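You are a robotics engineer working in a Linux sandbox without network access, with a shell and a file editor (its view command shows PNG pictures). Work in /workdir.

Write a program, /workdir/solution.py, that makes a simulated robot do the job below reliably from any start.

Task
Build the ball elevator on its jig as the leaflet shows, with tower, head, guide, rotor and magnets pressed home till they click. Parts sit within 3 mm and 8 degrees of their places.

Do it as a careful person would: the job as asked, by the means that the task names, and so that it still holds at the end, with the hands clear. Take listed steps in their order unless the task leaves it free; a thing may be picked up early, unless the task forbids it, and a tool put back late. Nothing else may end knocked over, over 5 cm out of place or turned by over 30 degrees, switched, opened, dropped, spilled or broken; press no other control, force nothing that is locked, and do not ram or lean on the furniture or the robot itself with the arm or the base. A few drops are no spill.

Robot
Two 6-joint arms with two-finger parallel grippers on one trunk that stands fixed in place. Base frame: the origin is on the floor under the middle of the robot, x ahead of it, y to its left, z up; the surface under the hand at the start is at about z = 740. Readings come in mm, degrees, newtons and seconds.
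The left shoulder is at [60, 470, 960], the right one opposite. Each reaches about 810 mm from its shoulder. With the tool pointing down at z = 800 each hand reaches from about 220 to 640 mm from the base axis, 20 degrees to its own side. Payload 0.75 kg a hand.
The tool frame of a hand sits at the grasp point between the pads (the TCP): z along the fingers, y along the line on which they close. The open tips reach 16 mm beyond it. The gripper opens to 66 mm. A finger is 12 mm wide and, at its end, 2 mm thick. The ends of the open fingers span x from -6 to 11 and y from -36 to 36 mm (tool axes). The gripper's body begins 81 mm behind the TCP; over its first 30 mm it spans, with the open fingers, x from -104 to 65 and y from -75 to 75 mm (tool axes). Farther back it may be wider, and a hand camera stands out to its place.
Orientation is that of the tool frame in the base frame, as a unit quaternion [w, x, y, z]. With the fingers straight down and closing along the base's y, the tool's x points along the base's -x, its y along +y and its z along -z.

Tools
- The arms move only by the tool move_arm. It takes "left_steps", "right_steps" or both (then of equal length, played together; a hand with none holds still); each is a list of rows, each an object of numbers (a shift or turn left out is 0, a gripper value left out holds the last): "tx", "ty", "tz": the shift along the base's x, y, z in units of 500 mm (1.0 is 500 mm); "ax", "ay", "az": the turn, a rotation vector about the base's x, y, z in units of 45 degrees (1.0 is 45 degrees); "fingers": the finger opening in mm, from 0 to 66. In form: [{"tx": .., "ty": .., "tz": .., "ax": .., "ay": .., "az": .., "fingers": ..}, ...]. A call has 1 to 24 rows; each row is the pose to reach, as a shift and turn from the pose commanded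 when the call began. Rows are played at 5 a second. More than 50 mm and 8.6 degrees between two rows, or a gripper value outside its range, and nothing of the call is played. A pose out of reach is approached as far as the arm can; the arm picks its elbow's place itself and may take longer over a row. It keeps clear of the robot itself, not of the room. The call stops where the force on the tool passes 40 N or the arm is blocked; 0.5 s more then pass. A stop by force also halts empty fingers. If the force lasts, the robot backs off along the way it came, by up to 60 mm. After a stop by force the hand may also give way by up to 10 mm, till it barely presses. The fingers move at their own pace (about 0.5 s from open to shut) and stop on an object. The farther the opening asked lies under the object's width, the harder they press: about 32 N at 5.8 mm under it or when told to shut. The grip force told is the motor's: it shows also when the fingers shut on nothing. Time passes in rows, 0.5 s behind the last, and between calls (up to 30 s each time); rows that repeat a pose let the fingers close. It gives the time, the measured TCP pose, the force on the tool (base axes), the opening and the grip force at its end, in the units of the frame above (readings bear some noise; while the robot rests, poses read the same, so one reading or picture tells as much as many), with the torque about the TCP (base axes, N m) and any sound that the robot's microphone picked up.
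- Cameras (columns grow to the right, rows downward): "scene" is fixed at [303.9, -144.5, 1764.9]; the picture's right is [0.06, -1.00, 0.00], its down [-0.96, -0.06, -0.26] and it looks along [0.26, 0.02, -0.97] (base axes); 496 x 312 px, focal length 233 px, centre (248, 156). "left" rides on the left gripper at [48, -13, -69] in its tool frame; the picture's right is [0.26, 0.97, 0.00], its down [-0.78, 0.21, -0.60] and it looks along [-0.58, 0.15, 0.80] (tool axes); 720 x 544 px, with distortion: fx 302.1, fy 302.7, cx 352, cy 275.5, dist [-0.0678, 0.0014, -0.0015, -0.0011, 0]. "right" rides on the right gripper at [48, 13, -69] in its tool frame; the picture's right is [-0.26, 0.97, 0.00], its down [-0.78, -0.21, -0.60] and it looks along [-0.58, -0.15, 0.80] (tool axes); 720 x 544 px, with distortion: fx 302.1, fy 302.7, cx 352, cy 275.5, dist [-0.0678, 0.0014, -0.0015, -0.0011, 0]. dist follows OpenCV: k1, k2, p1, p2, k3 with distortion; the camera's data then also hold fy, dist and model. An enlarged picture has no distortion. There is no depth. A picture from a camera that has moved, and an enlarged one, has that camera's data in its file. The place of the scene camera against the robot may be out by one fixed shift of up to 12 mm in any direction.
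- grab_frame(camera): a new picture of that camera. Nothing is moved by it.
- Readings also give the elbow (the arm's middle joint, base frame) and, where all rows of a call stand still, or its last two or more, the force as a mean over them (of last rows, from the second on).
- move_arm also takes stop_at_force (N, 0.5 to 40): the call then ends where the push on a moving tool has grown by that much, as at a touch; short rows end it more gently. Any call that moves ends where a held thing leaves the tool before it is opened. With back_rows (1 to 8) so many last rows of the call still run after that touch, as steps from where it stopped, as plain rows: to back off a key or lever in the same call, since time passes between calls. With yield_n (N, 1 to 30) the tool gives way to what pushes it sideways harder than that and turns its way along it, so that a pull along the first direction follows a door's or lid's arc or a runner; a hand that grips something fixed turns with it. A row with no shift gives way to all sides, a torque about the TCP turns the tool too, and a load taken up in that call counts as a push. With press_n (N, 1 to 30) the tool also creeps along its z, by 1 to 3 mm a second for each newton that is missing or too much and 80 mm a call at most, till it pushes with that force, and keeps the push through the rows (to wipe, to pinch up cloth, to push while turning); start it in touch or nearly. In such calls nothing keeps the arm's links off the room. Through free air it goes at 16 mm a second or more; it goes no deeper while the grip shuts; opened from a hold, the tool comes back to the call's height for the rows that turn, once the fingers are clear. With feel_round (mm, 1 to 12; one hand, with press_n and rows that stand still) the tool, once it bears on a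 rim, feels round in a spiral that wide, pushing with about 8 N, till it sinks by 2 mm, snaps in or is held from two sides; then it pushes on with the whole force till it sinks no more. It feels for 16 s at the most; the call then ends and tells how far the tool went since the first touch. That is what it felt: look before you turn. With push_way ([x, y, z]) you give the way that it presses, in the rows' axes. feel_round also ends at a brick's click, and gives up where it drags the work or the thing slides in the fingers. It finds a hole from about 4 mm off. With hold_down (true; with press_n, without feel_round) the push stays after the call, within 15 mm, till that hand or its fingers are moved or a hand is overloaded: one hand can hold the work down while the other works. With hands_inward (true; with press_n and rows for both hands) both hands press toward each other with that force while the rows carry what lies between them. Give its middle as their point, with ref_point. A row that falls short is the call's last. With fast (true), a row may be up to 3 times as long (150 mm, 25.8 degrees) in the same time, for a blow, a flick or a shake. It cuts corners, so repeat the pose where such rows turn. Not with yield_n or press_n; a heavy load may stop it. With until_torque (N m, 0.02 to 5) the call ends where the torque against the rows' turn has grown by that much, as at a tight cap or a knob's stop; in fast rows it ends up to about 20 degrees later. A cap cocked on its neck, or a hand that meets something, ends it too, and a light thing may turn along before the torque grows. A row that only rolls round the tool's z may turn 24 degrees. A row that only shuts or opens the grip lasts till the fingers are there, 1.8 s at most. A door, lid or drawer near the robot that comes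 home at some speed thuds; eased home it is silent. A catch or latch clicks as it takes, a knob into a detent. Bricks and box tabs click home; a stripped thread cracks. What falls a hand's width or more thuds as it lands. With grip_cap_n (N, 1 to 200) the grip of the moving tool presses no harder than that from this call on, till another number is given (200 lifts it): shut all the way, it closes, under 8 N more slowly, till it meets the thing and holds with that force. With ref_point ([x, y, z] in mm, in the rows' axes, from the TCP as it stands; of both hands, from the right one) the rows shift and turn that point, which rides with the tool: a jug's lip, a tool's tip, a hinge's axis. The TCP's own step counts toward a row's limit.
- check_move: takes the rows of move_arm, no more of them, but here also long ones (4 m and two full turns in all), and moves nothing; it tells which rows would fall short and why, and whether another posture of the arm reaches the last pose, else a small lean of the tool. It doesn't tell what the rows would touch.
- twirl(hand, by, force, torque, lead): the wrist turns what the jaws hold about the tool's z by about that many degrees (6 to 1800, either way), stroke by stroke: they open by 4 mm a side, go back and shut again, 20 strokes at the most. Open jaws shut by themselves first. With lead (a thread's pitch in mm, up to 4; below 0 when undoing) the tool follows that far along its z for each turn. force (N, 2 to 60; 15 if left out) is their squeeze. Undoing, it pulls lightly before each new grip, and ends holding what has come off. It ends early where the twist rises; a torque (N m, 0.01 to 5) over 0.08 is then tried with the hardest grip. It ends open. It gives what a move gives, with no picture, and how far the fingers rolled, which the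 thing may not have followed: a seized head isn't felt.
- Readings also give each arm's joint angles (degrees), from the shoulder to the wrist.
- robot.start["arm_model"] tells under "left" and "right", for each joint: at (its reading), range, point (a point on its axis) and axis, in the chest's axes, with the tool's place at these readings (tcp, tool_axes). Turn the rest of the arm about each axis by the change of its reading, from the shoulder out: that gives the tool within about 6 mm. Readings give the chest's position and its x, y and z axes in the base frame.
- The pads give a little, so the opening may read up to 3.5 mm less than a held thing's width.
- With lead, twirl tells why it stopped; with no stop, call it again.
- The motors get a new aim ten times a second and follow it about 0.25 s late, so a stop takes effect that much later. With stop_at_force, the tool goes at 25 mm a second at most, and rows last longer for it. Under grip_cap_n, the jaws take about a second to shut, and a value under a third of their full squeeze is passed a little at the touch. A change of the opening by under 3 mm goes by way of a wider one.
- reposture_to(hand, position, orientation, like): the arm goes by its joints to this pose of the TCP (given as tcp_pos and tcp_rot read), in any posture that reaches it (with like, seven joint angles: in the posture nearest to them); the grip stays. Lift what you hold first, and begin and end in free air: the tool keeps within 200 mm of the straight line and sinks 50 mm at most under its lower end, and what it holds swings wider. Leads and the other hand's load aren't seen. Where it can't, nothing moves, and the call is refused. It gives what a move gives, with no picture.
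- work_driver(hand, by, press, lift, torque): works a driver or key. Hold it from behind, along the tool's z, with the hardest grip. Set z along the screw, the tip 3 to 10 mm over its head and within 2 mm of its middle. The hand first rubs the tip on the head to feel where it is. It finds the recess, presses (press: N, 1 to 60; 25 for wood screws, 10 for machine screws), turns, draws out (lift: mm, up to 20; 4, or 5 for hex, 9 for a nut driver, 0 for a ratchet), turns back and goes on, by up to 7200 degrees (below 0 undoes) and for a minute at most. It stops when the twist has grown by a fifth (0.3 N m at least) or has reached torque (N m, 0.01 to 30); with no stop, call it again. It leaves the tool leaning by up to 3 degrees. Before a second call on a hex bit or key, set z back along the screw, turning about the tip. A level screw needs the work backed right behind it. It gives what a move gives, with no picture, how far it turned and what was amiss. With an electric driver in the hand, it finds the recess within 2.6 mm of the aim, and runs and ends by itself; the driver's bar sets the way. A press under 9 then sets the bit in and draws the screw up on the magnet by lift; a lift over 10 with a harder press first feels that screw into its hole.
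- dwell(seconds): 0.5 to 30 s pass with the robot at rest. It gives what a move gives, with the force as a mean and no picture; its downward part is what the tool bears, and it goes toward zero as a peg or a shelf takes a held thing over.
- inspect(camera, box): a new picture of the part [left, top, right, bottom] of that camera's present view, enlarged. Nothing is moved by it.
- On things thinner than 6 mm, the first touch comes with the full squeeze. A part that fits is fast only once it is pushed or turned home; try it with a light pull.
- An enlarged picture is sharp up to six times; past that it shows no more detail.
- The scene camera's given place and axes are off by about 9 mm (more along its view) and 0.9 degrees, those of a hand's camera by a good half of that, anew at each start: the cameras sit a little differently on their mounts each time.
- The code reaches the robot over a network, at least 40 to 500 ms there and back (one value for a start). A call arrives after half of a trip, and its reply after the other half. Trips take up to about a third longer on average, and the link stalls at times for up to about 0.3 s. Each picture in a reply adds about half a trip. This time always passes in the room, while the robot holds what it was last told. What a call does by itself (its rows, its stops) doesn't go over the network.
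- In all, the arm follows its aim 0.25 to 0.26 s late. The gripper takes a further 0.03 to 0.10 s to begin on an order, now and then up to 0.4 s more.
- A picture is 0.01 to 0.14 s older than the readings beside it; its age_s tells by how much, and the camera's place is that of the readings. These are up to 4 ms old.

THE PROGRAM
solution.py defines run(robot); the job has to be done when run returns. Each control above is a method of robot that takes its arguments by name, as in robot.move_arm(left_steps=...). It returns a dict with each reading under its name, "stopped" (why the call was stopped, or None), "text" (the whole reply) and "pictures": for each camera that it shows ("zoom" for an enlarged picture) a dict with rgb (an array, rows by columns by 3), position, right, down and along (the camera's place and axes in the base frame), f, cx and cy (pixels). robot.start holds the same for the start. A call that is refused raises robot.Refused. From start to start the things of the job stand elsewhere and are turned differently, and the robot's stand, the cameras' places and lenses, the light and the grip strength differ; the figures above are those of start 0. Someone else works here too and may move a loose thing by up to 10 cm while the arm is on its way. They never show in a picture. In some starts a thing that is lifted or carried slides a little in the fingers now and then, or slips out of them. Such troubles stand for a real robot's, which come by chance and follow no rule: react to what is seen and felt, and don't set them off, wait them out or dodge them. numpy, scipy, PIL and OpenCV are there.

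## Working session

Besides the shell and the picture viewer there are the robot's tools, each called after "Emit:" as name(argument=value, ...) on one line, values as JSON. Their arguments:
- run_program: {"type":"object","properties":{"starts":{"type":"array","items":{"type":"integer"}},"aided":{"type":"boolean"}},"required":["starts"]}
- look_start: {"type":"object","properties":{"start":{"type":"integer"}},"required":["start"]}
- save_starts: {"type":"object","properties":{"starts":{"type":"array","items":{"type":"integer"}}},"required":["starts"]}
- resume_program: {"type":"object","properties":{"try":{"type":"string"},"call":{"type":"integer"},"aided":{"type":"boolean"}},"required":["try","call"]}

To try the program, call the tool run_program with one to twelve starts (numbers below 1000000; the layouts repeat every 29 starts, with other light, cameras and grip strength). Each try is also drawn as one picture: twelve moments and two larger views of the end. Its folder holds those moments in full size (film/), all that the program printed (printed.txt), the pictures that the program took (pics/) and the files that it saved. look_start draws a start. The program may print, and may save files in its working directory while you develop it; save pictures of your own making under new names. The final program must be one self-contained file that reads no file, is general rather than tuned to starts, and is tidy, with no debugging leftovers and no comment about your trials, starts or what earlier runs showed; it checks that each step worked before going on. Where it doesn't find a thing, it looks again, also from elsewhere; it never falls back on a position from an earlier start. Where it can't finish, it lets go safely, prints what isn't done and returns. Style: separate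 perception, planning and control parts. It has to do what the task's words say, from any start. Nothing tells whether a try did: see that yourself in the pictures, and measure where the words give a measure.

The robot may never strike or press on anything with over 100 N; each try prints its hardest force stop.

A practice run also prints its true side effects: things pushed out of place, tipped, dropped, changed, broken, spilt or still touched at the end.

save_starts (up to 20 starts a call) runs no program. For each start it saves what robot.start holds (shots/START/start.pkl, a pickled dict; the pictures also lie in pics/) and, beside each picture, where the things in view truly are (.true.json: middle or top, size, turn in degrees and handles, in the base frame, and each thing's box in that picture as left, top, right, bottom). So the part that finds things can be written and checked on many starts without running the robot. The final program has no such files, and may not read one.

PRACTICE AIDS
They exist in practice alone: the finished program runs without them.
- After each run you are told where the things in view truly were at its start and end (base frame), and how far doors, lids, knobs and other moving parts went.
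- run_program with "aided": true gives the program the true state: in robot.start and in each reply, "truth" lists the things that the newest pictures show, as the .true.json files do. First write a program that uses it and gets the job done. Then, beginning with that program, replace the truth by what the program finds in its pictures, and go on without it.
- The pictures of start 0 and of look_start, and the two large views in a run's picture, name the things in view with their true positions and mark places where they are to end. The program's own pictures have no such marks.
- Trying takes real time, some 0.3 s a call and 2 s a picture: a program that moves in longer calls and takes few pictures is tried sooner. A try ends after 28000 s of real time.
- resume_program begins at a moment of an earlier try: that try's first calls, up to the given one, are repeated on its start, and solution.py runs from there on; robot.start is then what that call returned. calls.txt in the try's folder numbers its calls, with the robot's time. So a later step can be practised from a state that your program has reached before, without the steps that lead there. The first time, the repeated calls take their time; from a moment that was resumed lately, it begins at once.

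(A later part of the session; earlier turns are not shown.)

```bash
cd /workdir; cat src/60_control.py; cat src/00_head.py; cat src/20_shapes.py
```

```text
# ======================================================================================================
# Control: moving the soft arms, and taking pictures
# ======================================================================================================

SAG = np.array([0, 0.13, 0.14, 0.56, 0.25, 0])          # degrees that a joint sinks per N m of the arm's weight
STICK = np.array([0.14, 0.35, 0.2, 0.06, 0.08, 0.1])    # degrees that a joint trails its aim through friction
DRAG = np.array([0, 0.085, 0.04, 0.05, 0.03, 0])        # and how many more per N m
STIFFNESS = np.array([2.0, 4.3, 4.5, 1.3, 1.5, 0.3])    # N m per degree
JITTER = np.array([0.06, 0.1, 0.12, 0.12, 0.11, 0.14])  # degrees by which a joint misses by chance
FINELY = {"yield_n": 30}                                # such calls follow their rows most exactly


def camera_pose(picture):
    u, _, v = np.linalg.svd(np.stack([picture["right"], picture["down"], picture["along"]], 1))
    return pose(picture["position"], u @ v)


class Arm:
    """What one arm reads, what it was last told, and what it holds."""

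    def __init__(self, hand, start):
        self.hand = hand
        self.chain = Chain(hand, np.round(np.add(start["chest position"], start["arm_model"][hand]["point"][1])))
        self.read(start)
        self.aim = self.reading - 0.8 * SAG * self.chain.loads(self.reading)
        self.lens = {key: value for key, value in start["pictures"][hand].items() if key != "rgb"}
        self.picture_size = np.array(start["pictures"][hand]["rgb"].shape[1::-1])
        self.limb = Limb(hand, self.chain.shoulder, inverse(self.chain.tool(self.reading)) @ camera_pose(self.lens))
        self.stick, self.doubt = STICK.copy(), np.multiply.outer((STICK + 0.05) ** 2, np.diag([1, 0.3]))
        self.bias = np.eye(4)                  # how far its reckoning is off the map, where it stands
        self.held, self.in_hand = None, None   # a part that it carries, and that part's pose in the tool frame
        self.clasped = None                    # a thing that it grips where it stands

    def read(self, reply):
        """Takes the readings; the joint angles are sharpened with the tool's pose, which is told more finely."""
        angles = np.delete(reply[self.hand + "_joint angles"], 2)
        told = pose(reply[self.hand + "_tcp_pos"], Rotation.from_quat(np.roll(reply[self.hand + "_tcp_rot"], -1)).as_matrix())
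        J = self.chain.rates(angles)
        weighted = J.T * np.repeat([1, 0.2], 3)
        self.reading = angles + np.linalg.solve(weighted @ J + 5 * np.eye(6), weighted @ difference(self.chain.tool(angles), told))
        self.opening = reply[self.hand + "_gripper_width"]
        self.force = np.array(reply.get(self.hand + "_mean force", reply[self.hand + "_contact_force"]))

    @property
    def q(self):
        return self.limb.true(self.reading)

    @property
    def tool(self):
        return self.limb.tool(self.q)

    def balls(self):
        return hand_balls(self.limb, self.opening, None if self.held is None else (self.held.shape, self.in_hand))

    def resting_aim(self, postures):
        """The aims under which the joints stay in these postures without straining against their friction."""
        readings = self.limb.reading(postures)
        return readings - SAG * self.limb.loads(readings)

    def rows_along(self, path, speed):
        """Postures along a dense path, one for each row, and the way (-1 to 1) that each joint last turned."""
        tools = self.limb.tool(path)
        turns = Rotation.from_matrix(tools[1:, :3, :3] @ np.swapaxes(tools[:-1, :3, :3], 1, 2)).magnitude() / RAD
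        shifts, steps = norm(np.diff(tools[:, :3, 3], axis=0), axis=1), np.diff(path, axis=0)
        progress = np.r_[0, np.cumsum(np.max([shifts / speed * 5, turns / 6.5, np.abs(steps).max(1) / 11], 0) + 1e-9)]
        paces = np.cumsum(np.r_[0.5, np.ones(int(progress[-1])), 0.5, 0])
        rows = np.array([np.interp(paces / paces[-1] * progress[-1], progress, joint) for joint in path.T]).T
        ways = [np.zeros(6)]
        for step in np.diff(np.vstack([path[0], rows]), axis=0):
            ways.append(np.clip(ways[-1] + step / 0.05, -1, 1))
        return rows, np.array(ways[1:])

    def moving_aim(self, postures, ways):
        """The aims under which the joints, turning these ways, just get to these postures."""
        return self.resting_aim(postures) + ways * (self.stick + DRAG * np.abs(self.limb.loads(postures)))

    def learn(self, goal, way, span):
        """Shares out what a move of so many degrees through free air missed between each joint's aim and its friction."""
        miss = np.clip(self.q - goal, -3, 3)
        self.doubt += np.diag([0.03 ** 2 + min(0.01 * span, 0.4) ** 2, 0.005 ** 2 + min(0.002 * span, 0.03) ** 2])
        rates = np.stack([np.ones(6), -way], 1) * ((np.abs(way) > 0.9) | (np.abs(miss) > 0.3))[:, None]
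        spread = np.einsum("jab,jb->ja", self.doubt, rates)
        gain = spread / ((spread * rates).sum(1) + JITTER ** 2)[:, None]
        self.doubt -= gain[:, :, None] * spread[:, None]
        self.aim, self.stick = self.aim + gain[:, 0] * miss, np.clip(self.stick + gain[:, 1] * miss, -STICK, 3 * STICK)

    def joint_step(self, tool, way):
        """How far each joint turns as the tool goes this way from a pose, and how firmly (-1 to 1) it has to lean for that."""
        step = self.limb.posture(pose(way) @ tool) - self.limb.posture(tool)
        return step, np.clip(step / 0.04, -1, 1)

    def bearing_aim(self, tool, way, force, point):
        """The aim for a pose that is met moving this way, with this push at this point (all in the base frame)."""
        _, places, axes = self.limb.links(self.q)
        torques = np.cross(axes, point - places) @ force / 1000
        return self.moving_aim(self.limb.posture(tool), self.joint_step(tool, way)[1]) + torques / STIFFNESS


class Rig:
    """Both arms and their cameras."""

    def __init__(self, robot):
        self.robot, self.arms = robot, {hand: Arm(hand, robot.start) for hand in HANDS}
        self.catches = 0   # how many catches have been heard to take, less those heard to let go

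    def other(self, arm):
        return self.arms[other_hand(arm.hand)]

    def listen(self, reply):
        heard = str(reply.get("heard"))
        self.catches += heard.count("snap") + heard.count("click") - heard.count("pop")
        return reply

    def play(self, moves, fingers=None, **options):
        """Plays rows of joint aims for one arm or both; steps that are too long for a row are split."""
        moves = {arm: np.vstack([arm.aim, aims]) for arm, aims in moves.items()}
        lengths = np.max([[max(np.divide(gap(a, b), (47, 8.2))) for a, b in itertools.pairwise(arm.chain.tool(aims))]
                          for arm, aims in moves.items()], 0)
        times = np.concatenate([k + np.arange(1, n + 1) / n for k, n in enumerate(lengths.astype(int) + 1)])
        for chunk in np.array_split(times, (len(times) + 23) // 24):
            rows = {arm: np.array([np.interp(chunk, np.arange(len(aims)), joint) for joint in aims.T]).T
                    for arm, aims in moves.items()}
            steps = {arm.hand + "_steps": self.steps(arm, rows[arm], fingers) for arm in moves}
            reply = self.listen(self.robot.move_arm(**steps, **options))
            stopped = reply["stopped"]
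            for arm in self.arms.values():
                arm.read(reply)
            for arm in moves:
                arm.aim = arm.reading - 0.8 * SAG * arm.limb.loads(arm.reading) if stopped else rows[arm][-1]
                arm.doubt[:, 0, 0] += bool(stopped)
            if stopped:
                raise Setback(stopped)

    @staticmethod
    def steps(arm, rows, fingers):
        origin, steps = arm.chain.tool(arm.aim), []
        for T in arm.chain.tool(rows):
            numbers = np.r_[(T[:3, 3] - origin[:3, 3]) / 500, turn_of(T @ inverse(origin)) / 45].round(7).tolist()
            steps.append(dict(zip(("tx", "ty", "tz", "ax", "ay", "az"), numbers)))
            if fingers is not None:
                steps[-1]["fingers"] = float(fingers)
        return steps

    def follow(self, arm, path, speed=190.0, fingers=None, free=True, **options):
        """Moves along a dense path of postures and leaves the joints at rest."""
        rows, ways = arm.rows_along(path, speed)
        self.play({arm: np.vstack([arm.moving_aim(rows, ways), arm.resting_aim(rows[-1])])}, fingers, **options)
        if free:
            arm.learn(path[-1], ways[-1], norm(path[-1] - path[0]))

    def run_up(self, arm, tool, way, afresh):
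        """Draws back a little and comes to a pose moving this way, ready to go on.

        Each joint thus meets the pose from a known side, which makes its friction repeat. The wrist's roll comes last,
        since a turn that ends a move is played less exactly than the rest.
        """
        goal, (step, ways) = arm.limb.posture(tool), arm.joint_step(tool, way)
        sides = np.where(step < 0, -1, 1)
        rows = np.repeat([arm.moving_aim(goal - 1.2 * step - 0.1 * sides, -1.35 * sides), arm.moving_aim(goal, sides),
                          arm.moving_aim(goal, ways)], 2, axis=0)
        rows[:-1, 5] -= 1.3 * sides[5]
        self.play({arm: rows}, **FINELY)
        arm.learn(goal, sides, 15 * afresh)

    def nudge(self, arm, by):
        """Shifts the aim a little without turning it."""
        tool = arm.chain.tool(arm.aim)
        by = arm.chain.tool(arm.aim + arm.joint_step(arm.tool, by)[0])[:3, 3] - tool[:3, 3]
        self.play({arm: [arm.chain.posture(pose(share * by) @ tool) for share in (0.4, 0.75, 1)]}, **FINELY)

    def ease(self, aims):
        """Takes the aims of one arm or both to new ones close by."""
        self.play({arm: [0.15 * arm.aim + 0.85 * aim, aim] for arm, aim in aims.items()}, **FINELY)

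    def relax(self, *arms):
        """Takes all strain out of the joints."""
        self.ease({arm: arm.resting_aim(arm.q) for arm in arms})

    def slide(self, arm, tool, speed=60.0, free=True):
        """Takes the tool to a pose along a straight line."""
        path = straight(arm.limb, arm.tool, tool)
        if np.abs(np.diff(path, axis=0)).max() > 15 or arm.limb.room(path).min() < -8:
            raise Setback("the %s arm can't go straight there" % arm.hand)
        self.follow(arm, path, speed, free=free, **FINELY)

    def haul(self, arm, tools):
        """Takes the tool through these poses against a steady drag, leaning into it as far as it lags."""
        lead, opening = np.zeros(6), arm.opening
        for tool in list(tools) + [tools[-1]] * 2:
            goal = arm.limb.posture(tool)
            self.play({arm: np.linspace(arm.aim, arm.moving_aim(goal, np.sign(goal - arm.q)) + lead, 4)[1:]})
            lead = np.clip(lead + 0.5 * (goal - arm.q), -4, 4)
            distance, angle = gap(arm.tool, tool)
            log("   try h", "%.0f/%.0f/%.0f/%.0fN" % (distance, angle, arm.opening, norm(arm.force)))
            if distance > 25 or angle > 12 or not -3 < arm.opening - opening < 7:
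                break
        self.relax(arm)

    def settle(self, arm, tool, way, tolerances, frame, tries):
        """Runs up to a pose till a frame that rides on the tool is within these six tolerances, or something is in the way."""
        short = 0.0
        for count in range(tries):
            self.run_up(arm, tool, way, count == 0)
            miss = difference(tool @ frame, arm.tool @ frame)
            log("   try t", str(miss[:3].round(1).tolist()).replace(" ", "").replace("0.", ".")[1:-1])
            before, short = short, ((tool - arm.tool) @ frame)[:3, 3] @ way
            if norm(miss / tolerances) < 1 + 0.1 * count or min(before, short) > 1.8 and short > 0.7 * before:
                break

    def grip(self, arm, opening, **options):
        self.play({arm: [arm.aim] * 2}, float(np.clip(opening, 0, WIDE_OPEN)), **options)

    def look(self, arm, target=None, radius=None):
        """A picture from the arm's camera: all that it sees, or enlarged round a ball."""
        lens, size = arm.lens, arm.picture_size
        middle, half = size / 2, size / 2
        if radius is not None:
            local = apply(inverse(arm.limb.camera(arm.reading)), target)
            flat = local[:2] / max(local[2], 1.0)
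            shrink = 1 + lens["dist"][0] * min(flat @ flat, 3)
            zoom = np.clip(size[1] / 2 / (lens["f"] * radius * norm(local) / max(local[2], 1.0) ** 2), 1, 6)
            half = size / 2 / zoom
            middle = np.clip((lens["cx"], lens["cy"]) + lens["f"] * shrink * flat, half, size - half)
        box_ = np.rint(np.r_[middle - half, middle + half]).astype(int).tolist()
        picture = self.listen(self.robot.inspect(camera=arm.hand, box=box_))["pictures"]["zoom"]
        arm.reading = arm.chain.posture(camera_pose(picture) @ inverse(arm.limb.told_mount))
        camera, other = Body(arm.limb.camera(arm.reading)), self.other(arm)
        screens = [Body(inverse(arm.limb.mount), finger_shape(round(arm.opening)), camera),
                   Body(other.tool, finger_shape(round(other.opening))), Body(other.tool, HAND_BODY)]
        return View(picture, camera, arm.limb, arm.reading, screens)

"""Builds the ball elevator on its jig with two soft arms and their hand cameras.

Lengths are in mm and angles in degrees. A pose is a 4 x 4 matrix.
The file runs from geometry and shapes through perception and planning to control and the job itself.
"""
import itertools
from collections import Counter, namedtuple
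from contextlib import suppress
from functools import cached_property, lru_cache

import cv2
import numpy as np
from scipy.spatial import ConvexHull, cKDTree
from scipy.spatial.transform import Rotation


class Setback(Exception):
    """A step didn't go as planned."""


# ======================================================================================================
# The kit and the fingers (a part's front is its -x, its top its +z, as it sits in the elevator)
# ======================================================================================================

TABLE = 740.0
MIDDLE = np.array([460, -60, TABLE])
TRAY_FLOOR = 4.0
ROTOR_ARM = 47.2


def tenon(outline, depth, chamfer):
    outline = np.asarray(outline, float)
    return np.vstack([prism(outline, chamfer - depth, 0),
                      prism(outline - chamfer * np.sign(outline - outline.mean(0)), -depth, 0)])


def oblong(x0, x1, y0, y1):
    return list(itertools.product((x0, x1), (y0, y1)))


def jig_shape():
    pocket = mirrored([(-45.55, 14.2), (-30.25, 29.5), (40.3, 29.5), (45.55, 24.2)])
    return Shape(carved([prism(rounded(-75, 75, -55, 55, 7.5), 2.5, 14)], prism(pocket, 9, 20)), "blue", 2.0)


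def foot_shape():
    body = np.vstack([prism(mirrored([(-45, 14), (-30, 29), (40, 29), (45, 24)]), 1.45, 14),
                      prism(mirrored([(-43.5, 13.4), (-29.4, 27.5), (39.4, 27.5), (43.5, 23.4)]), 0, 0)])
    socket = prism(mirrored([(11.3, 14.3), (31.8, 10.2)]), 5.1, 20)
    ramp = prism([(-22.15, 12.5), (8.3, 10.15), (8.3, 20), (-22.15, 20)], -16.25, -1.75, 0)
    groove = np.vstack([prism(circle(8, (0, 19.75)), -45.1, -45.1, 0), prism(circle(8, (0, 18.5)), -16, -16, 0)])
    return Shape(carved([body], socket, ramp, groove), "plain", 1.3)


def tower_shape():
    arch = np.vstack([circle(6.9, (0, 29.35)), [(-6.9, 5.65), (6.9, 5.65)]])
    body = carved([prism(rounded(-14.52, 14.52, -21, 21, 1.4), 0, 62.3)],
                  box(-20, 20, -8.27, 8.27, 54.3, 80), box(-11.87, 20, -10.27, 10.27, 54.3, 80),
                  box(8.97, 12.23, -13.25, 13.25, 42.5, 80), box(8.97, 20, -8, 8, 42.5, 80),
                  box(-11.25, 5.25, 13.1, 18.15, 54.5, 80), box(-8.72, 2.72, -18.15, -13.1, 54.5, 80),
                  prism(arch, -20, 20, 0))
    return Shape(body + [tenon(mirrored([(-10, 14), (10, 10.05)]), 9.3, 1.15)])


def head_shape():
    waist = box(-11.45, 11.45, -13.15, 13.5, 28.6, 28.6)
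    legs = carved([np.vstack([box(-11.45, 11.45, -21, 21, 0, 11.9), waist])], box(-20, 20, -10.5, 10.5, -1, 8.4))
    top = carved([np.vstack([waist, box(-21.45, 15.05, -16.05, 24.1, 47, 56.8)])],
                 prism(mirrored([(-17.28, 4.28), (-0.76, 3.02)]) + (0, 15.6), 48.6, 80),
                 prism(circle(8.23, (0, 62.36)), -40, 40, 0))
    tenons = [tenon(oblong(-8, 8, 13.35, 17.9), 8, 0.95), tenon(oblong(-5.45, 5.45, -17.9, -13.35), 8, 0.95)]
    return Shape(legs + top + tenons)


def cover_shape():
    plate = np.vstack([box(0, 2.65, -12.95, 12.95, 0.9, 34), box(0.9, 1.75, -11.9, 11.9, 0, 0)])
    return Shape([plate, box(0, 9.4, -12.95, 12.95, 23.45, 34)], "green", 0.8)


def guide_shape():
    outer = [(-12.5, 3.93), (-19.95, 0.61), (-25.06, -4.96), (-28.73, -12.54), (-30.79, -20.41), (-31.17, -26.75)]
    inner = [(-12.5, -5.5), (-14.02, -7.97), (-17.07, -9.35), (-19.68, -14.08), (-24.6, -23.57), (-26.24, -28.49)]
    wall = [prism(outer[i:i + 2] + inner[i:i + 2], 0, 13.2) for i in range(5)]
    peg = tenon(mirrored([(-8.1, 3.97), (8.1, 2.83)]), 8.1, 1.0)
    return Shape(wall + [box(-13.15, 10, -7.45, 5.85, 0, 13.2), peg], "green", 0.8)


def motor_shape():
    can = prism(circle(10.26), 13.77, 30.64, 0)
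    can = clipped(clipped(can, np.array([0, 0, 1, -8.08])), np.array([0, 0, -1, -8.08]))
    cap = prism(oblong(-6.35, 6.35, -8.2, 8.2) + oblong(-10.04, 10.04, -3.1, 3.1), 30.64, 34, 0)
    plates = [prism(rounded(-8.2, 8.2, -8.2, 8.2, 0.8), x, x + 1.08, 0) for x in (0, 6.15, 12.69)]
    shaft = np.vstack([prism(circle(2.05), -9.8, 0, 0), prism(circle(1.0), -10.5, 0, 0)])
    pieces = [can, cap, shaft, prism(circle(4.14), -1.02, 0, 0), box(0, 13.77, -7.3, 7.3, -6.4, 6.4)] + plates
    return Shape([0.98 * piece for piece in pieces], "plain", 0.8)


def rotor_shape():
    """The rotor lies on its back, with the knob along +z."""
    ring = carved([prism(circle(7.85, (ROTOR_ARM, 0)), 0, 9.6)], prism(circle(5.1, (ROTOR_ARM, 0)), 2.95, 20))
    arm = ring + [box(0, ROTOR_ARM - 6, -4.83, 4.83, 0, 9.6)]
    arms = [apply(turn(Z * angle), piece) for angle in (0, 120, 240) for piece in arm]
    return Shape(arms + [prism(circle(10.85), 0, 9.6), prism(circle(7.78), 9.6, 22.5)], "green", 1.2)


def tray_shape(holders):
    rim = carved([prism(rounded(-110, 110, -110, 110, 6), 0, 10)], prism(rounded(-107, 107, -107, 107, 3), 4, 20))
    return Shape(rim + holders, "plain", 3.0)


RINGS = [(-80, 72), (-40, 72), (0, 72)]
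SHAPES = {
    "jig": jig_shape(), "foot": foot_shape(), "tower": tower_shape(), "cover": cover_shape(),
    "motor": motor_shape(), "head": head_shape(), "guide": guide_shape(), "rotor": rotor_shape(),
    "magnet": Shape([np.vstack([prism(circle(5), 0.7, 14.3), prism(circle(4.3), 0, 15)])], "plain", 0.8),
    "leaflet": Shape([prism([(-96, 0), (96, 0), (38, 265)], -210, 210, 1)], "plain", 6.0),
    "table": Shape([box(-400, 400, -625, 625, -25, 0)], "plain", 20.0),
    "dark tray": tray_shape([box(64, 77, 35.5, 73, 4, 19)]),
    "white tray": tray_shape([prism(rounded(24, 86, 38, 90, 4), 4, 13)] + [prism(circle(9, c, 12), 4, 9) for c in RINGS]),
}
PARTS = ("foot", "tower", "cover", "motor", "head", "guide", "rotor", "magnet", "magnet", "magnet")
LEVEL = ("rotor", "magnet")   # these go in level, while the other hand steadies the elevator

# How each part joins the elevator: what it goes into and at which pose, how deep it goes along its own -z, the point
# that goes in first and how far aside (x, y) that still finds its hole, the push (N) that it needs at most, whether it
# clicks, and its play (mm, degrees) once it is in.
Join = namedtuple("Join", "host seat depth nose leeway force clicks play")
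JOINS = {
    "foot": Join("jig", shift(z=9), 5, (0, 0, 0), (1.2, 1.2), 4, False, (0.4, 0.4, 0.2, 0.4, 0.3, 0.5)),
    "tower": Join("foot", shift(21.55, 0, 15), 8.3, (0, 0, -9), (1.1, 1.1), 9, True, (0.2, 0.2, 0.3, 0.4, 0.4, 0.6)),
    "cover": Join("tower", shift(9.35, 0, 42.45), 19.8, (1.3, 0, 0), (0.7, 1.1), 4, False, (0.3, 0.3, 0.2, 0.5, 0.8, 0.5)),
    "motor": Join("tower", shift(-23.9, 0, 62.3), 8, (12, 0, -8), (1, 0.45), 4, False, (0.6, 0.3, 0.3, 0.6, 1.5, 0.8)),
    "head": Join("tower", shift(-3, 0, 62.6), 7.7, (0, 0, -8), (0.9, 0.9), 15, True, (0.2, 0.2, 0.4, 0.5, 0.6, 0.5)),
    "guide": Join("head", shift(-8.8, 15.8, 56.8), 8.1, (0, 0, -8.1), (1, 1), 9, True, (0.3, 0.3, 0.3, 1, 1, 1)),
    "rotor": Join("motor", pose((-1.3, 0, 0), axes_from(-X, -Y)), 9, (0, 0, 0), (1, 1), 6, True, (0.2, 0.2, 0.5, 0.5, 0.5, 3)),
    "magnet": Join("rotor", shift(ROTOR_ARM, 0, 2.95), 6.65, (0, 0, 0), (0.8, 0.8), 5, True, (0.2, 0.2, 0.5, 1.5, 1.5, 1)),
}
USUAL_RESTS = {"cover": 5, "guide": 12, "magnet": 2}


def twins(kind):
    """The turns that leave a part as it looks."""
    if kind == "rotor":
        return [turn(Z * angle) for angle in (0, 120, 240)]
    return [np.eye(4)] + [turn(X * 180)] * (kind == "motor") + [turn_about((0, 0, 7.5), X * 180)] * (kind == "magnet")


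FINGER_END = np.vstack([box(-1.23, 8.66, 0, 1.69, 15.26, 15.26), box(-17.58, 17.81, 4.59, 21.62, -30, -30)])
FINGER_BACK = [np.vstack([box(-16, 15.5, 3.2, 17.5, -24, -24), box(-24, 27, 4, 26, -42, -50), box(-21, 20, 5, 26, -58, -58)]),
               box(-21, 19, 0, 24, -81, -56)]
HAND_BODY = Shape([box(-20, 16, -74, 74, -103, -78), box(-28, 26, -28, 28, -230, -100), box(-110, -28, -22, 22, -138, -96),
                   box(16, 70, -26, 26, -100, -68)], "black")
PAD = np.array([3.7, 0, 13.5])
WIDE_OPEN = 66.0


@lru_cache(maxsize=32)
def finger_shape(opening, whole=True):
    """Both fingers in the tool frame; without their back parts, they keep only the edges that are exact."""
    pieces = [FINGER_END] + FINGER_BACK * whole
    shape = Shape([(piece + Y * opening / 2) * (1, side, 1) for piece in pieces for side in (1, -1)], "black", 0.7)
    if not whole:
        shape.edges = tuple(a[shape.edges[0][:, 2] > -18] for a in shape.edges)
    return shape
```

```bash
cd /workdir; cat src/70_bench.py; cat src/35_map.py
```

```text
# ======================================================================================================
# Getting about the bench and looking round it
# ======================================================================================================

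PARKED = np.array([8, -18, 102, 0, 88, 0.0])


def cone(direction, spread, rings=2):
    """A direction, and others round it up to so many degrees off."""
    axes = axes_from(direction, (0.61, 0.79, 0.02))
    return np.vstack([direction] + [heading(np.arange(6 * k) * 60 / k, 90 - spread * k / rings) @ axes.T
                                    for k in range(1, rings + 1)])


class Bench:
    """The robot together with what it knows of the things before it."""

    def __init__(self, robot):
        self.rig = Rig(robot)
        self.arms = list(self.rig.arms.values())
        self.limbs = [arm.limb for arm in self.arms]
        self.map = Map(self.limbs)
        self.things, self.jig, self.margin = [], None, 70.0

    @property
    def built(self):
        """The jig and the parts that are on it."""
        return [thing for thing in self.things if self.jig in thing.chain()]

    @property
    def lying(self):
        return [thing for thing in self.things if all(thing is not arm.held for arm in self.arms)]

    def space(self, arm, without=(), other=True):
        """What this arm has to keep clear of."""
        neighbour = self.rig.other(arm)
        balls = arm_balls(neighbour.limb, neighbour.q, neighbour.balls()) if other else None
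        return Space([thing for thing in self.lying if thing not in without], balls)

    def go(self, arm, goal, fingers=None):
        """Takes an arm to a posture by a free way; the other one is parked if it is in the way."""
        stations = find_path(arm.limb, arm.q, goal, arm.balls(), self.space(arm), self.margin)
        neighbour = self.rig.other(arm)
        crowded = Space([], arm_balls(neighbour.limb, neighbour.q, neighbour.balls())).clearance(arm.limb, goal, arm.balls()) \
            < Space([]).clearance(arm.limb, goal, arm.balls(), 8)
        if (stations is None or crowded) and effort(neighbour.q, PARKED) > 0.2 and neighbour.clasped is None:
            self.go(neighbour, PARKED)
            stations = find_path(arm.limb, arm.q, goal, arm.balls(), self.space(arm), self.margin)
        if stations is None:
            raise Setback("no free way for the %s arm" % arm.hand)
        self.rig.follow(arm, joined(stations, 10), fingers=fingers)

    def view(self, arm, target, radius, direction, distance, spread=20, roll=None):
        """A picture round the target, taken from about this direction and distance."""
        postures, directions = lookouts(arm.limb, target, cone(unit(direction), spread), distance * np.array([0.85, 1, 1.15]))
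        away = norm(apply_each(arm.limb.tool(postures), arm.limb.mount[:3, 3]) - target, axis=1)
        costs = effort(postures, arm.q) + angle_between(directions, direction) / 12 + 4 * np.abs(away / distance - 1)
        if roll is not None:
            costs += np.abs(postures[:, 5] - roll) / 15
        spots = target + np.vstack([0 * Z, heading(range(0, 360, 60)) * min(radius or 0, 50) / 2])
        screens = [thing for thing in self.lying if thing.kind in PARTS and (radius or np.inf) < norm(thing.centre - target) < 200]
        costs += 8 * hidden_shares(spots, directions, screens)
        index = first_clear(arm.limb, postures, costs, arm.balls(), self.space(arm, other=False), self.margin)
        if index is None:
            raise Setback("no place to look from")
        neighbour = self.rig.other(arm)
        sight = np.pad(target + np.outer(np.linspace(0, away[index], 8), directions[index]), ((0, 0), (0, 1)))
        if Space([], arm_balls(neighbour.limb, neighbour.q, neighbour.balls())).gaps(sight, 60, False).min() < 60:
            self.go(neighbour, PARKED)
        self.go(arm, postures[index])
        return self.rig.look(arm, target, radius)

    def towards(self, arm, target, elevation, aside=0.0):
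        """A direction from the target that leans towards the arm's shoulder."""
        back = arm.limb.shoulder - target
        return heading(np.arctan2(back[1], back[0]) / RAD + aside, elevation)

    def calibrate(self):
        """Finds each camera's seat from its own fingers, then the joints' offsets from views of the jig."""
        for arm in self.arms:
            shots = []
            for opening, aside in ((16, -15), (WIDE_OPEN, 15)):
                self.rig.grip(arm, opening)
                shots.append((self.view(arm, MIDDLE, None, self.towards(arm, MIDDLE, 60, aside), 380), arm.opening))
            mount, covariance, support = fit_mount(arm.limb, shots)
            self.map.seat_camera(arm.limb, mount, covariance)
            log("mount", arm.hand, arm.limb.errors[12:], support)
            for view, _ in shots:
                self.sight_jig(view)
            if self.jig is None:
                self.spot_jig(arm, MIDDLE)
            for elevation, aside, distance, roll in ((65, 0, 300, 0), (80, 0, 250, 110), (45, 0, 260, -30),
                                                     (55, 75, 230, -110), (55, -75, 230, 60), (30, 10, 240, 0)):
                try:
                    direction = self.towards(arm, self.jig.centre, elevation, aside)
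                    self.sight_jig(self.view(arm, self.jig.centre, 125, direction, distance, roll=roll))
                except Setback as setback:
                    log("skipped", setback)
                self.margin = 45.0
            self.margin = 70.0
            self.go(arm, PARKED)
        self.map.solve()

    def sight_jig(self, view, afresh=False):
        """Notes the jig in the map if the view shows it, and tells whether it does."""
        view.camera.local = view.limb.camera(view.reading)
        view.screens[0].local = inverse(view.limb.mount)
        found = find_jig(view, [(part.kind, inverse(self.jig.T) @ part.T) for part in self.built[1:]])
        if found is None:
            keep("nojig", view)
            return False
        T, traces = found
        if self.jig is None:
            self.jig, afresh = Thing("jig", T), True
            self.things.append(self.jig)
        if afresh:
            self.jig.local = pose(np.r_[T[:2, 3], TABLE], axes_from(Z, T[:3, 1]))
            self.map.add(self.jig)
        if np.greater(gap(self.jig.T, T), (80, 20)).any():
            return False
        self.map.note(view, self.jig, T, traces)
        self.map.solve(keep_open=True)
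        return True

    def spot_jig(self, arm, around):
        for step, aside in ((0 * X, 0), (0 * X, 60), (100 * X, -40), (-100 * X, 40), (120 * Y, 0), (-120 * Y, 0)):
            if self.sight_jig(self.view(arm, around + step, 220, self.towards(arm, around + step, 72, aside), 400), True):
                return
        raise Setback("the jig can't be found")

    def locate_jig(self):
        """Finds the jig anew, from high up."""
        self.margin = 70.0
        try:
            self.spot_jig(self.nearest_arm(self.jig.centre), self.jig.centre)
            for arm, aside in itertools.product(self.arms, (45, -45)):
                self.sight_jig(self.view(arm, self.jig.centre, 115, self.towards(arm, self.jig.centre, 55, aside), 280))
        finally:
            self.margin = 22.0
            self.map.solve()
        log("jig at", self.jig.T[:2, 3], turn_of(self.jig.T)[2])

    def nearest_arm(self, point):
        """The arm that suits a look at this point: a free one, and then the nearer one."""
        return min(self.arms, key=lambda arm: norm(arm.limb.shoulder - point) + 1000 * (arm.held is not None))

    def missing(self):
        kinds = [thing.kind for thing in self.things]
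        return [kind for kind in dict.fromkeys(PARTS) if kinds.count(kind) < PARTS.count(kind)]

    def sweep(self, aside=0.0):
        """Views that together cover the table."""
        views = []
        for arm in self.arms:
            for x, y in ((590, 90), (340, 90), (340, 290), (590, 290), (580, 470), (340, 460)):
                target = np.array([x, y * SIDE[arm.hand] - 20, TABLE])
                try:
                    views.append(self.view(arm, target, 165, self.towards(arm, target, 72, aside), 300))
                except Setback as setback:
                    log("skipped", setback)
            self.go(arm, PARKED)
        return views

    def survey(self):
        """Finds the leaflet, the table, the trays and then the parts."""
        back = np.array([760, -40, TABLE + 90])
        self.things.append(find_leaflet([self.view(arm, back, None, self.towards(arm, back, 35, 20 * SIDE[arm.hand]), 520)
                                         for arm in reversed(self.arms)]))
        views = self.sweep()
        self.things += find_furniture(views)
        self.margin = 45.0
        self.follow_clues(views)
        self.search()
        self.margin = 22.0

    def search(self):
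        """Looks all over the table for the missing parts."""
        for aside in (40, -40):
            if self.missing():
                self.follow_clues(self.sweep(aside))

    def search_near(self, point):
        arm, place = self.nearest_arm(point), np.r_[point[:2], TABLE]
        if self.missing():
            self.follow_clues([self.view(arm, place, 165, self.towards(arm, place, 68, aside), 300) for aside in (0, 70, -70)])

    def forget(self, thing):
        self.things = [other for other in self.things if thing not in other.chain()]
        self.map.drop(thing)

    def lose(self, thing):
        """Forgets a part that isn't where it was, and looks for it."""
        self.forget(thing)
        self.search_near(thing.centre)

    def follow_clues(self, views):
        """Takes a close look at each place where these views show something unknown, till all parts are found."""
        clues, puzzles = Clues(views, self.lying), []
        while self.missing() and len(puzzles) < 6:
            place, mark = clues.take()
            log("clue", place, mark)
            if mark < 0.22:
                break
            thing = self.identify(place, unusual=len(self.missing()) < 2)
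            if thing is None:
                puzzles.append(place)
            else:
                clues.explain(thing)
        for place, aside in itertools.product(puzzles[:3], (50, -50)):
            if self.missing():
                self.identify(place, aside, unusual=True)

    def identify(self, place, aside=0.0, unusual=False):
        """The missing part that lies at this place, if any; it joins the known things."""
        arm = self.nearest_arm(place)
        try:
            wide = self.view(arm, place, 115, self.towards(arm, place, 68, aside), 240)
        except Setback:
            return None
        close, found = self.rig.look(arm, place, 48), []
        keep("wide", wide, place=place), keep("close", close, place=place)
        green = green_middle(wide, place)
        for kind in self.missing():
            shape = SHAPES[kind]
            spot, reach = (green, 0.4 * shape.radius + 5) if shape.colour == "green" else (place, 0.9 * shape.radius + 5)
            if spot is not None:
                view = wide if shape.radius > 35 else close
                score, thing = guesses(view, kind, spot, self.things, reach, unusual)[0]
                taken = any(other.distance(apply(thing.T, (shape.skin + shape.centre) / 2)).min() < 0
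                            for other in self.things if other.kind in PARTS)
                log("   try", kind, score, looks_like(view, thing), taken)
                if score > 0.45 and not taken and (shape.colour == "green" or looks_like(view, thing)):
                    found.append((score - 0.3 * (kind == "magnet"), thing))
        for _, thing in sorted(found, key=first, reverse=True)[:2]:
            self.things.append(thing)
            if self.pinpoint(thing):
                return thing
            self.things.remove(thing)
        return None

    def pinpoint(self, thing):
        """Looks at a loose part from three sides and settles its pose; tells whether it is there."""
        arm, views = self.nearest_arm(thing.centre), []
        for elevation, aside in ((72, 0), (50, 65), (50, -65)):
            direction = self.towards(arm, thing.centre, elevation, aside)
            views.append(self.view(arm, thing.centre, thing.shape.radius + 12, direction, 170 + thing.shape.radius, 30))
        score, T = best_pose(views, thing, self.things)
        resting, *spreads = at_rest(thing.kind, T, self.things)
        log("pinpoint", thing.kind, score, spreads, resting[:3, 3], "rise", resting[2, 3] - T[2, 3])
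        for view in views:
            keep("pin", view, Thing(thing.kind, T))
        if score < SURE[thing.kind]:
            return False
        thing.local = resting
        self.map.add(thing, *spreads)
        for view in views:
            seen = Thing(thing.kind, T)
            traces, _ = fit([(view, seen)], [seen], [Tie(seen, (1, 1))], (1.2, 0.7), self.near(thing), 150)
            self.map.note(view, thing, seen.T, traces)
        self.map.solve()
        return True

    def near(self, thing):
        return [other for other in self.lying
                if other is not thing and other.kind in PARTS and norm(other.centre - thing.centre) < 150]


# ======================================================================================================
# Perception: how the arms truly stand, and where the things are
# ======================================================================================================

class Limb(Chain):
    """An arm with what is known of its errors.

    These are six joint offsets, six gives under its own weight, six for its camera's seat, and three for the height
    and tilt of its stand against the table.
    """

    USUAL = np.r_[np.zeros(7), 0.01, 0.01, 0.18, 0.11, np.zeros(10)]
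    SPREAD = np.r_[1.5, 1.5, 1.5, 3, 3, 3, 0.001, 0.015, 0.025, 0.05, 0.06, 0.001, 4, 4, 7, 0.4, 0.4, 0.4, 2, 0.35, 0.35]
    MOUNT, STAND = slice(12, 18), slice(18, 21)

    def __init__(self, hand, shoulder, told_mount):
        super().__init__(hand, shoulder)
        self.hand, self.told_shoulder, self.told_mount = hand, self.shoulder, told_mount
        self.assume(self.USUAL)

    def assume(self, errors):
        rise, *tilt = errors[self.STAND]
        stand = shift(z=rise) @ turn_about(MIDDLE, tilt + [0])
        self.errors, self.mount = errors, nudged(self.told_mount, errors[self.MOUNT])
        self.shoulder, self.stand = apply(stand, self.told_shoulder), stand[:3, :3]

    def true(self, reading):
        return reading + self.errors[:6] + self.errors[6:12] * self.loads(reading)

    def reading(self, q):
        return q - self.errors[:6] - self.errors[6:12] * self.loads(q - self.errors[:6])

    def camera(self, reading):
        return self.tool(self.true(reading)) @ self.mount

    def camera_rates(self, reading):
        """The camera's step, in its own axes, for one unit of each error."""
        joints = carry_over(self.mount) @ self.rates(self.true(reading))
        stand = carry_over(pose(-MIDDLE) @ self.camera(reading))[:, 2:5]
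        return np.hstack([joints, joints * self.loads(reading), np.eye(6), stand])

    def room(self, q):
        """How far (degrees) each posture stays from the nearest joint limit."""
        reading = q - self.errors[:6]
        return np.minimum(reading - JOINT_LOW, JOINT_HIGH - reading).min(-1)


class Thing(Body):
    """A part of the kit, or something that stands near it."""

    def __init__(self, kind, T, on=None):
        super().__init__(T, SHAPES[kind], on)
        self.kind, self.seat = kind, None


def level_tie(body, across, height, tilt, yaw):
    """A tie to the body's present pose whose spreads are given in level axes about its centre."""
    return Tie(body, (across, across, height, tilt, tilt, yaw), axes=pose(body.shape.centre, body.T[:3, :3].T))


class Map:
    """Estimates the arms' errors and the things' poses together, from sightings by the hand cameras."""

    CAMERA_NOISE = np.diag(np.repeat([0.3, 0.1], 3) ** 2)

    def __init__(self, limbs):
        self.limbs, self.things, self.sightings = list(limbs), [], []
        shared = 0.9 * (np.arange(len(Limb.SPREAD)) >= Limb.STAND.start) * Limb.SPREAD ** 2
        self.covariance = np.diag(np.tile(Limb.SPREAD, 2) ** 2) + np.kron(1 - np.eye(2), np.diag(shared))
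        self.expected = {limb: limb.errors.copy() for limb in self.limbs}

    def span(self, item):
        size = len(Limb.SPREAD)
        if item in self.limbs:
            return np.arange(size) + size * self.limbs.index(item)
        return np.arange(6) + 2 * size + 6 * self.things.index(item)

    def seat_camera(self, limb, mount, covariance):
        errors, span = limb.errors.copy(), self.span(limb)[Limb.MOUNT]
        errors[Limb.MOUNT] = self.expected[limb][Limb.MOUNT] = difference(limb.told_mount, mount)
        limb.assume(errors)
        self.covariance[np.ix_(span, span)] = covariance + np.diag(np.array([0.2, 0.2, 0.4, 0.06, 0.06, 0.1]) ** 2)

    def add(self, thing, height=0.2, tilt=0.15):
        """Takes in a thing anew; only its height and tilt are known beforehand, to within these spreads."""
        self.drop(thing)
        self.things.append(thing)
        weights = level_tie(thing, 100, height, tilt, 30).weights
        self.expected[thing], self.covariance = thing.T, np.pad(self.covariance, (0, 6))
        self.covariance[-6:, -6:] = inverse(weights.T @ weights)

    def drop(self, thing):
        if thing in self.things:
            span = self.span(thing)
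            self.covariance = np.delete(np.delete(self.covariance, span, 0), span, 1)
            self.things.remove(thing)
            self.sightings = [s for s in self.sightings if s[2] is not thing]

    def note(self, view, thing, T, traces):
        """Notes that the view showed the thing at pose T, by these traces."""
        relative, at = inverse(view.camera.T) @ T, Body(T)
        information = 1e-4 * np.eye(6)
        for trace in traces:
            if len(trace) >= 8:
                J = trace.rates(at)
                information += J.T * trace.weights(0.6, 0.5)[1] @ J
        carried = carry_over(relative)
        depth = np.r_[0.004 * (thing.shape.centre - inverse(relative)[:3, 3]), 0, 0, 0]
        noise = carried @ self.CAMERA_NOISE @ carried.T + np.outer(depth, depth)
        noise += np.diag(np.repeat([0.1, 10 / thing.shape.radius], 3) ** 2)
        self.sightings.append((view.limb, view.reading, thing, relative, inverse(inverse(information) + noise)))

    def solve(self, keep_open=False):
        """Brings everything into line with the sightings; unless they are kept open, they are then folded in."""
        prior = inverse(self.covariance)
        for leniency in (1e4, 300, 40, 40):
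            H = prior.copy()
            pull = prior @ np.concatenate([self.expected[limb] - limb.errors for limb in self.limbs]
                                          + [difference(thing.T, self.expected[thing]) for thing in self.things])
            for limb, reading, thing, relative, information in self.sightings:
                miss = difference(thing.T, limb.camera(reading) @ relative)
                J = np.hstack([-carry_over(relative) @ limb.camera_rates(reading), np.eye(6)])
                weighted = J.T @ information / (1 + miss @ information @ miss / leniency)
                span = np.r_[self.span(limb), self.span(thing)]
                H[np.ix_(span, span)] += weighted @ J
                pull[span] += weighted @ miss
            step = np.linalg.solve(H, pull)
            for limb in self.limbs:
                limb.assume(limb.errors + step[self.span(limb)])
            for thing in self.things:
                thing.local = nudged(thing.local, step[self.span(thing)])
        if not keep_open:
            self.covariance, self.sightings = inverse(H), []
            self.expected = {limb: limb.errors for limb in self.limbs} | {thing: thing.T for thing in self.things}
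```

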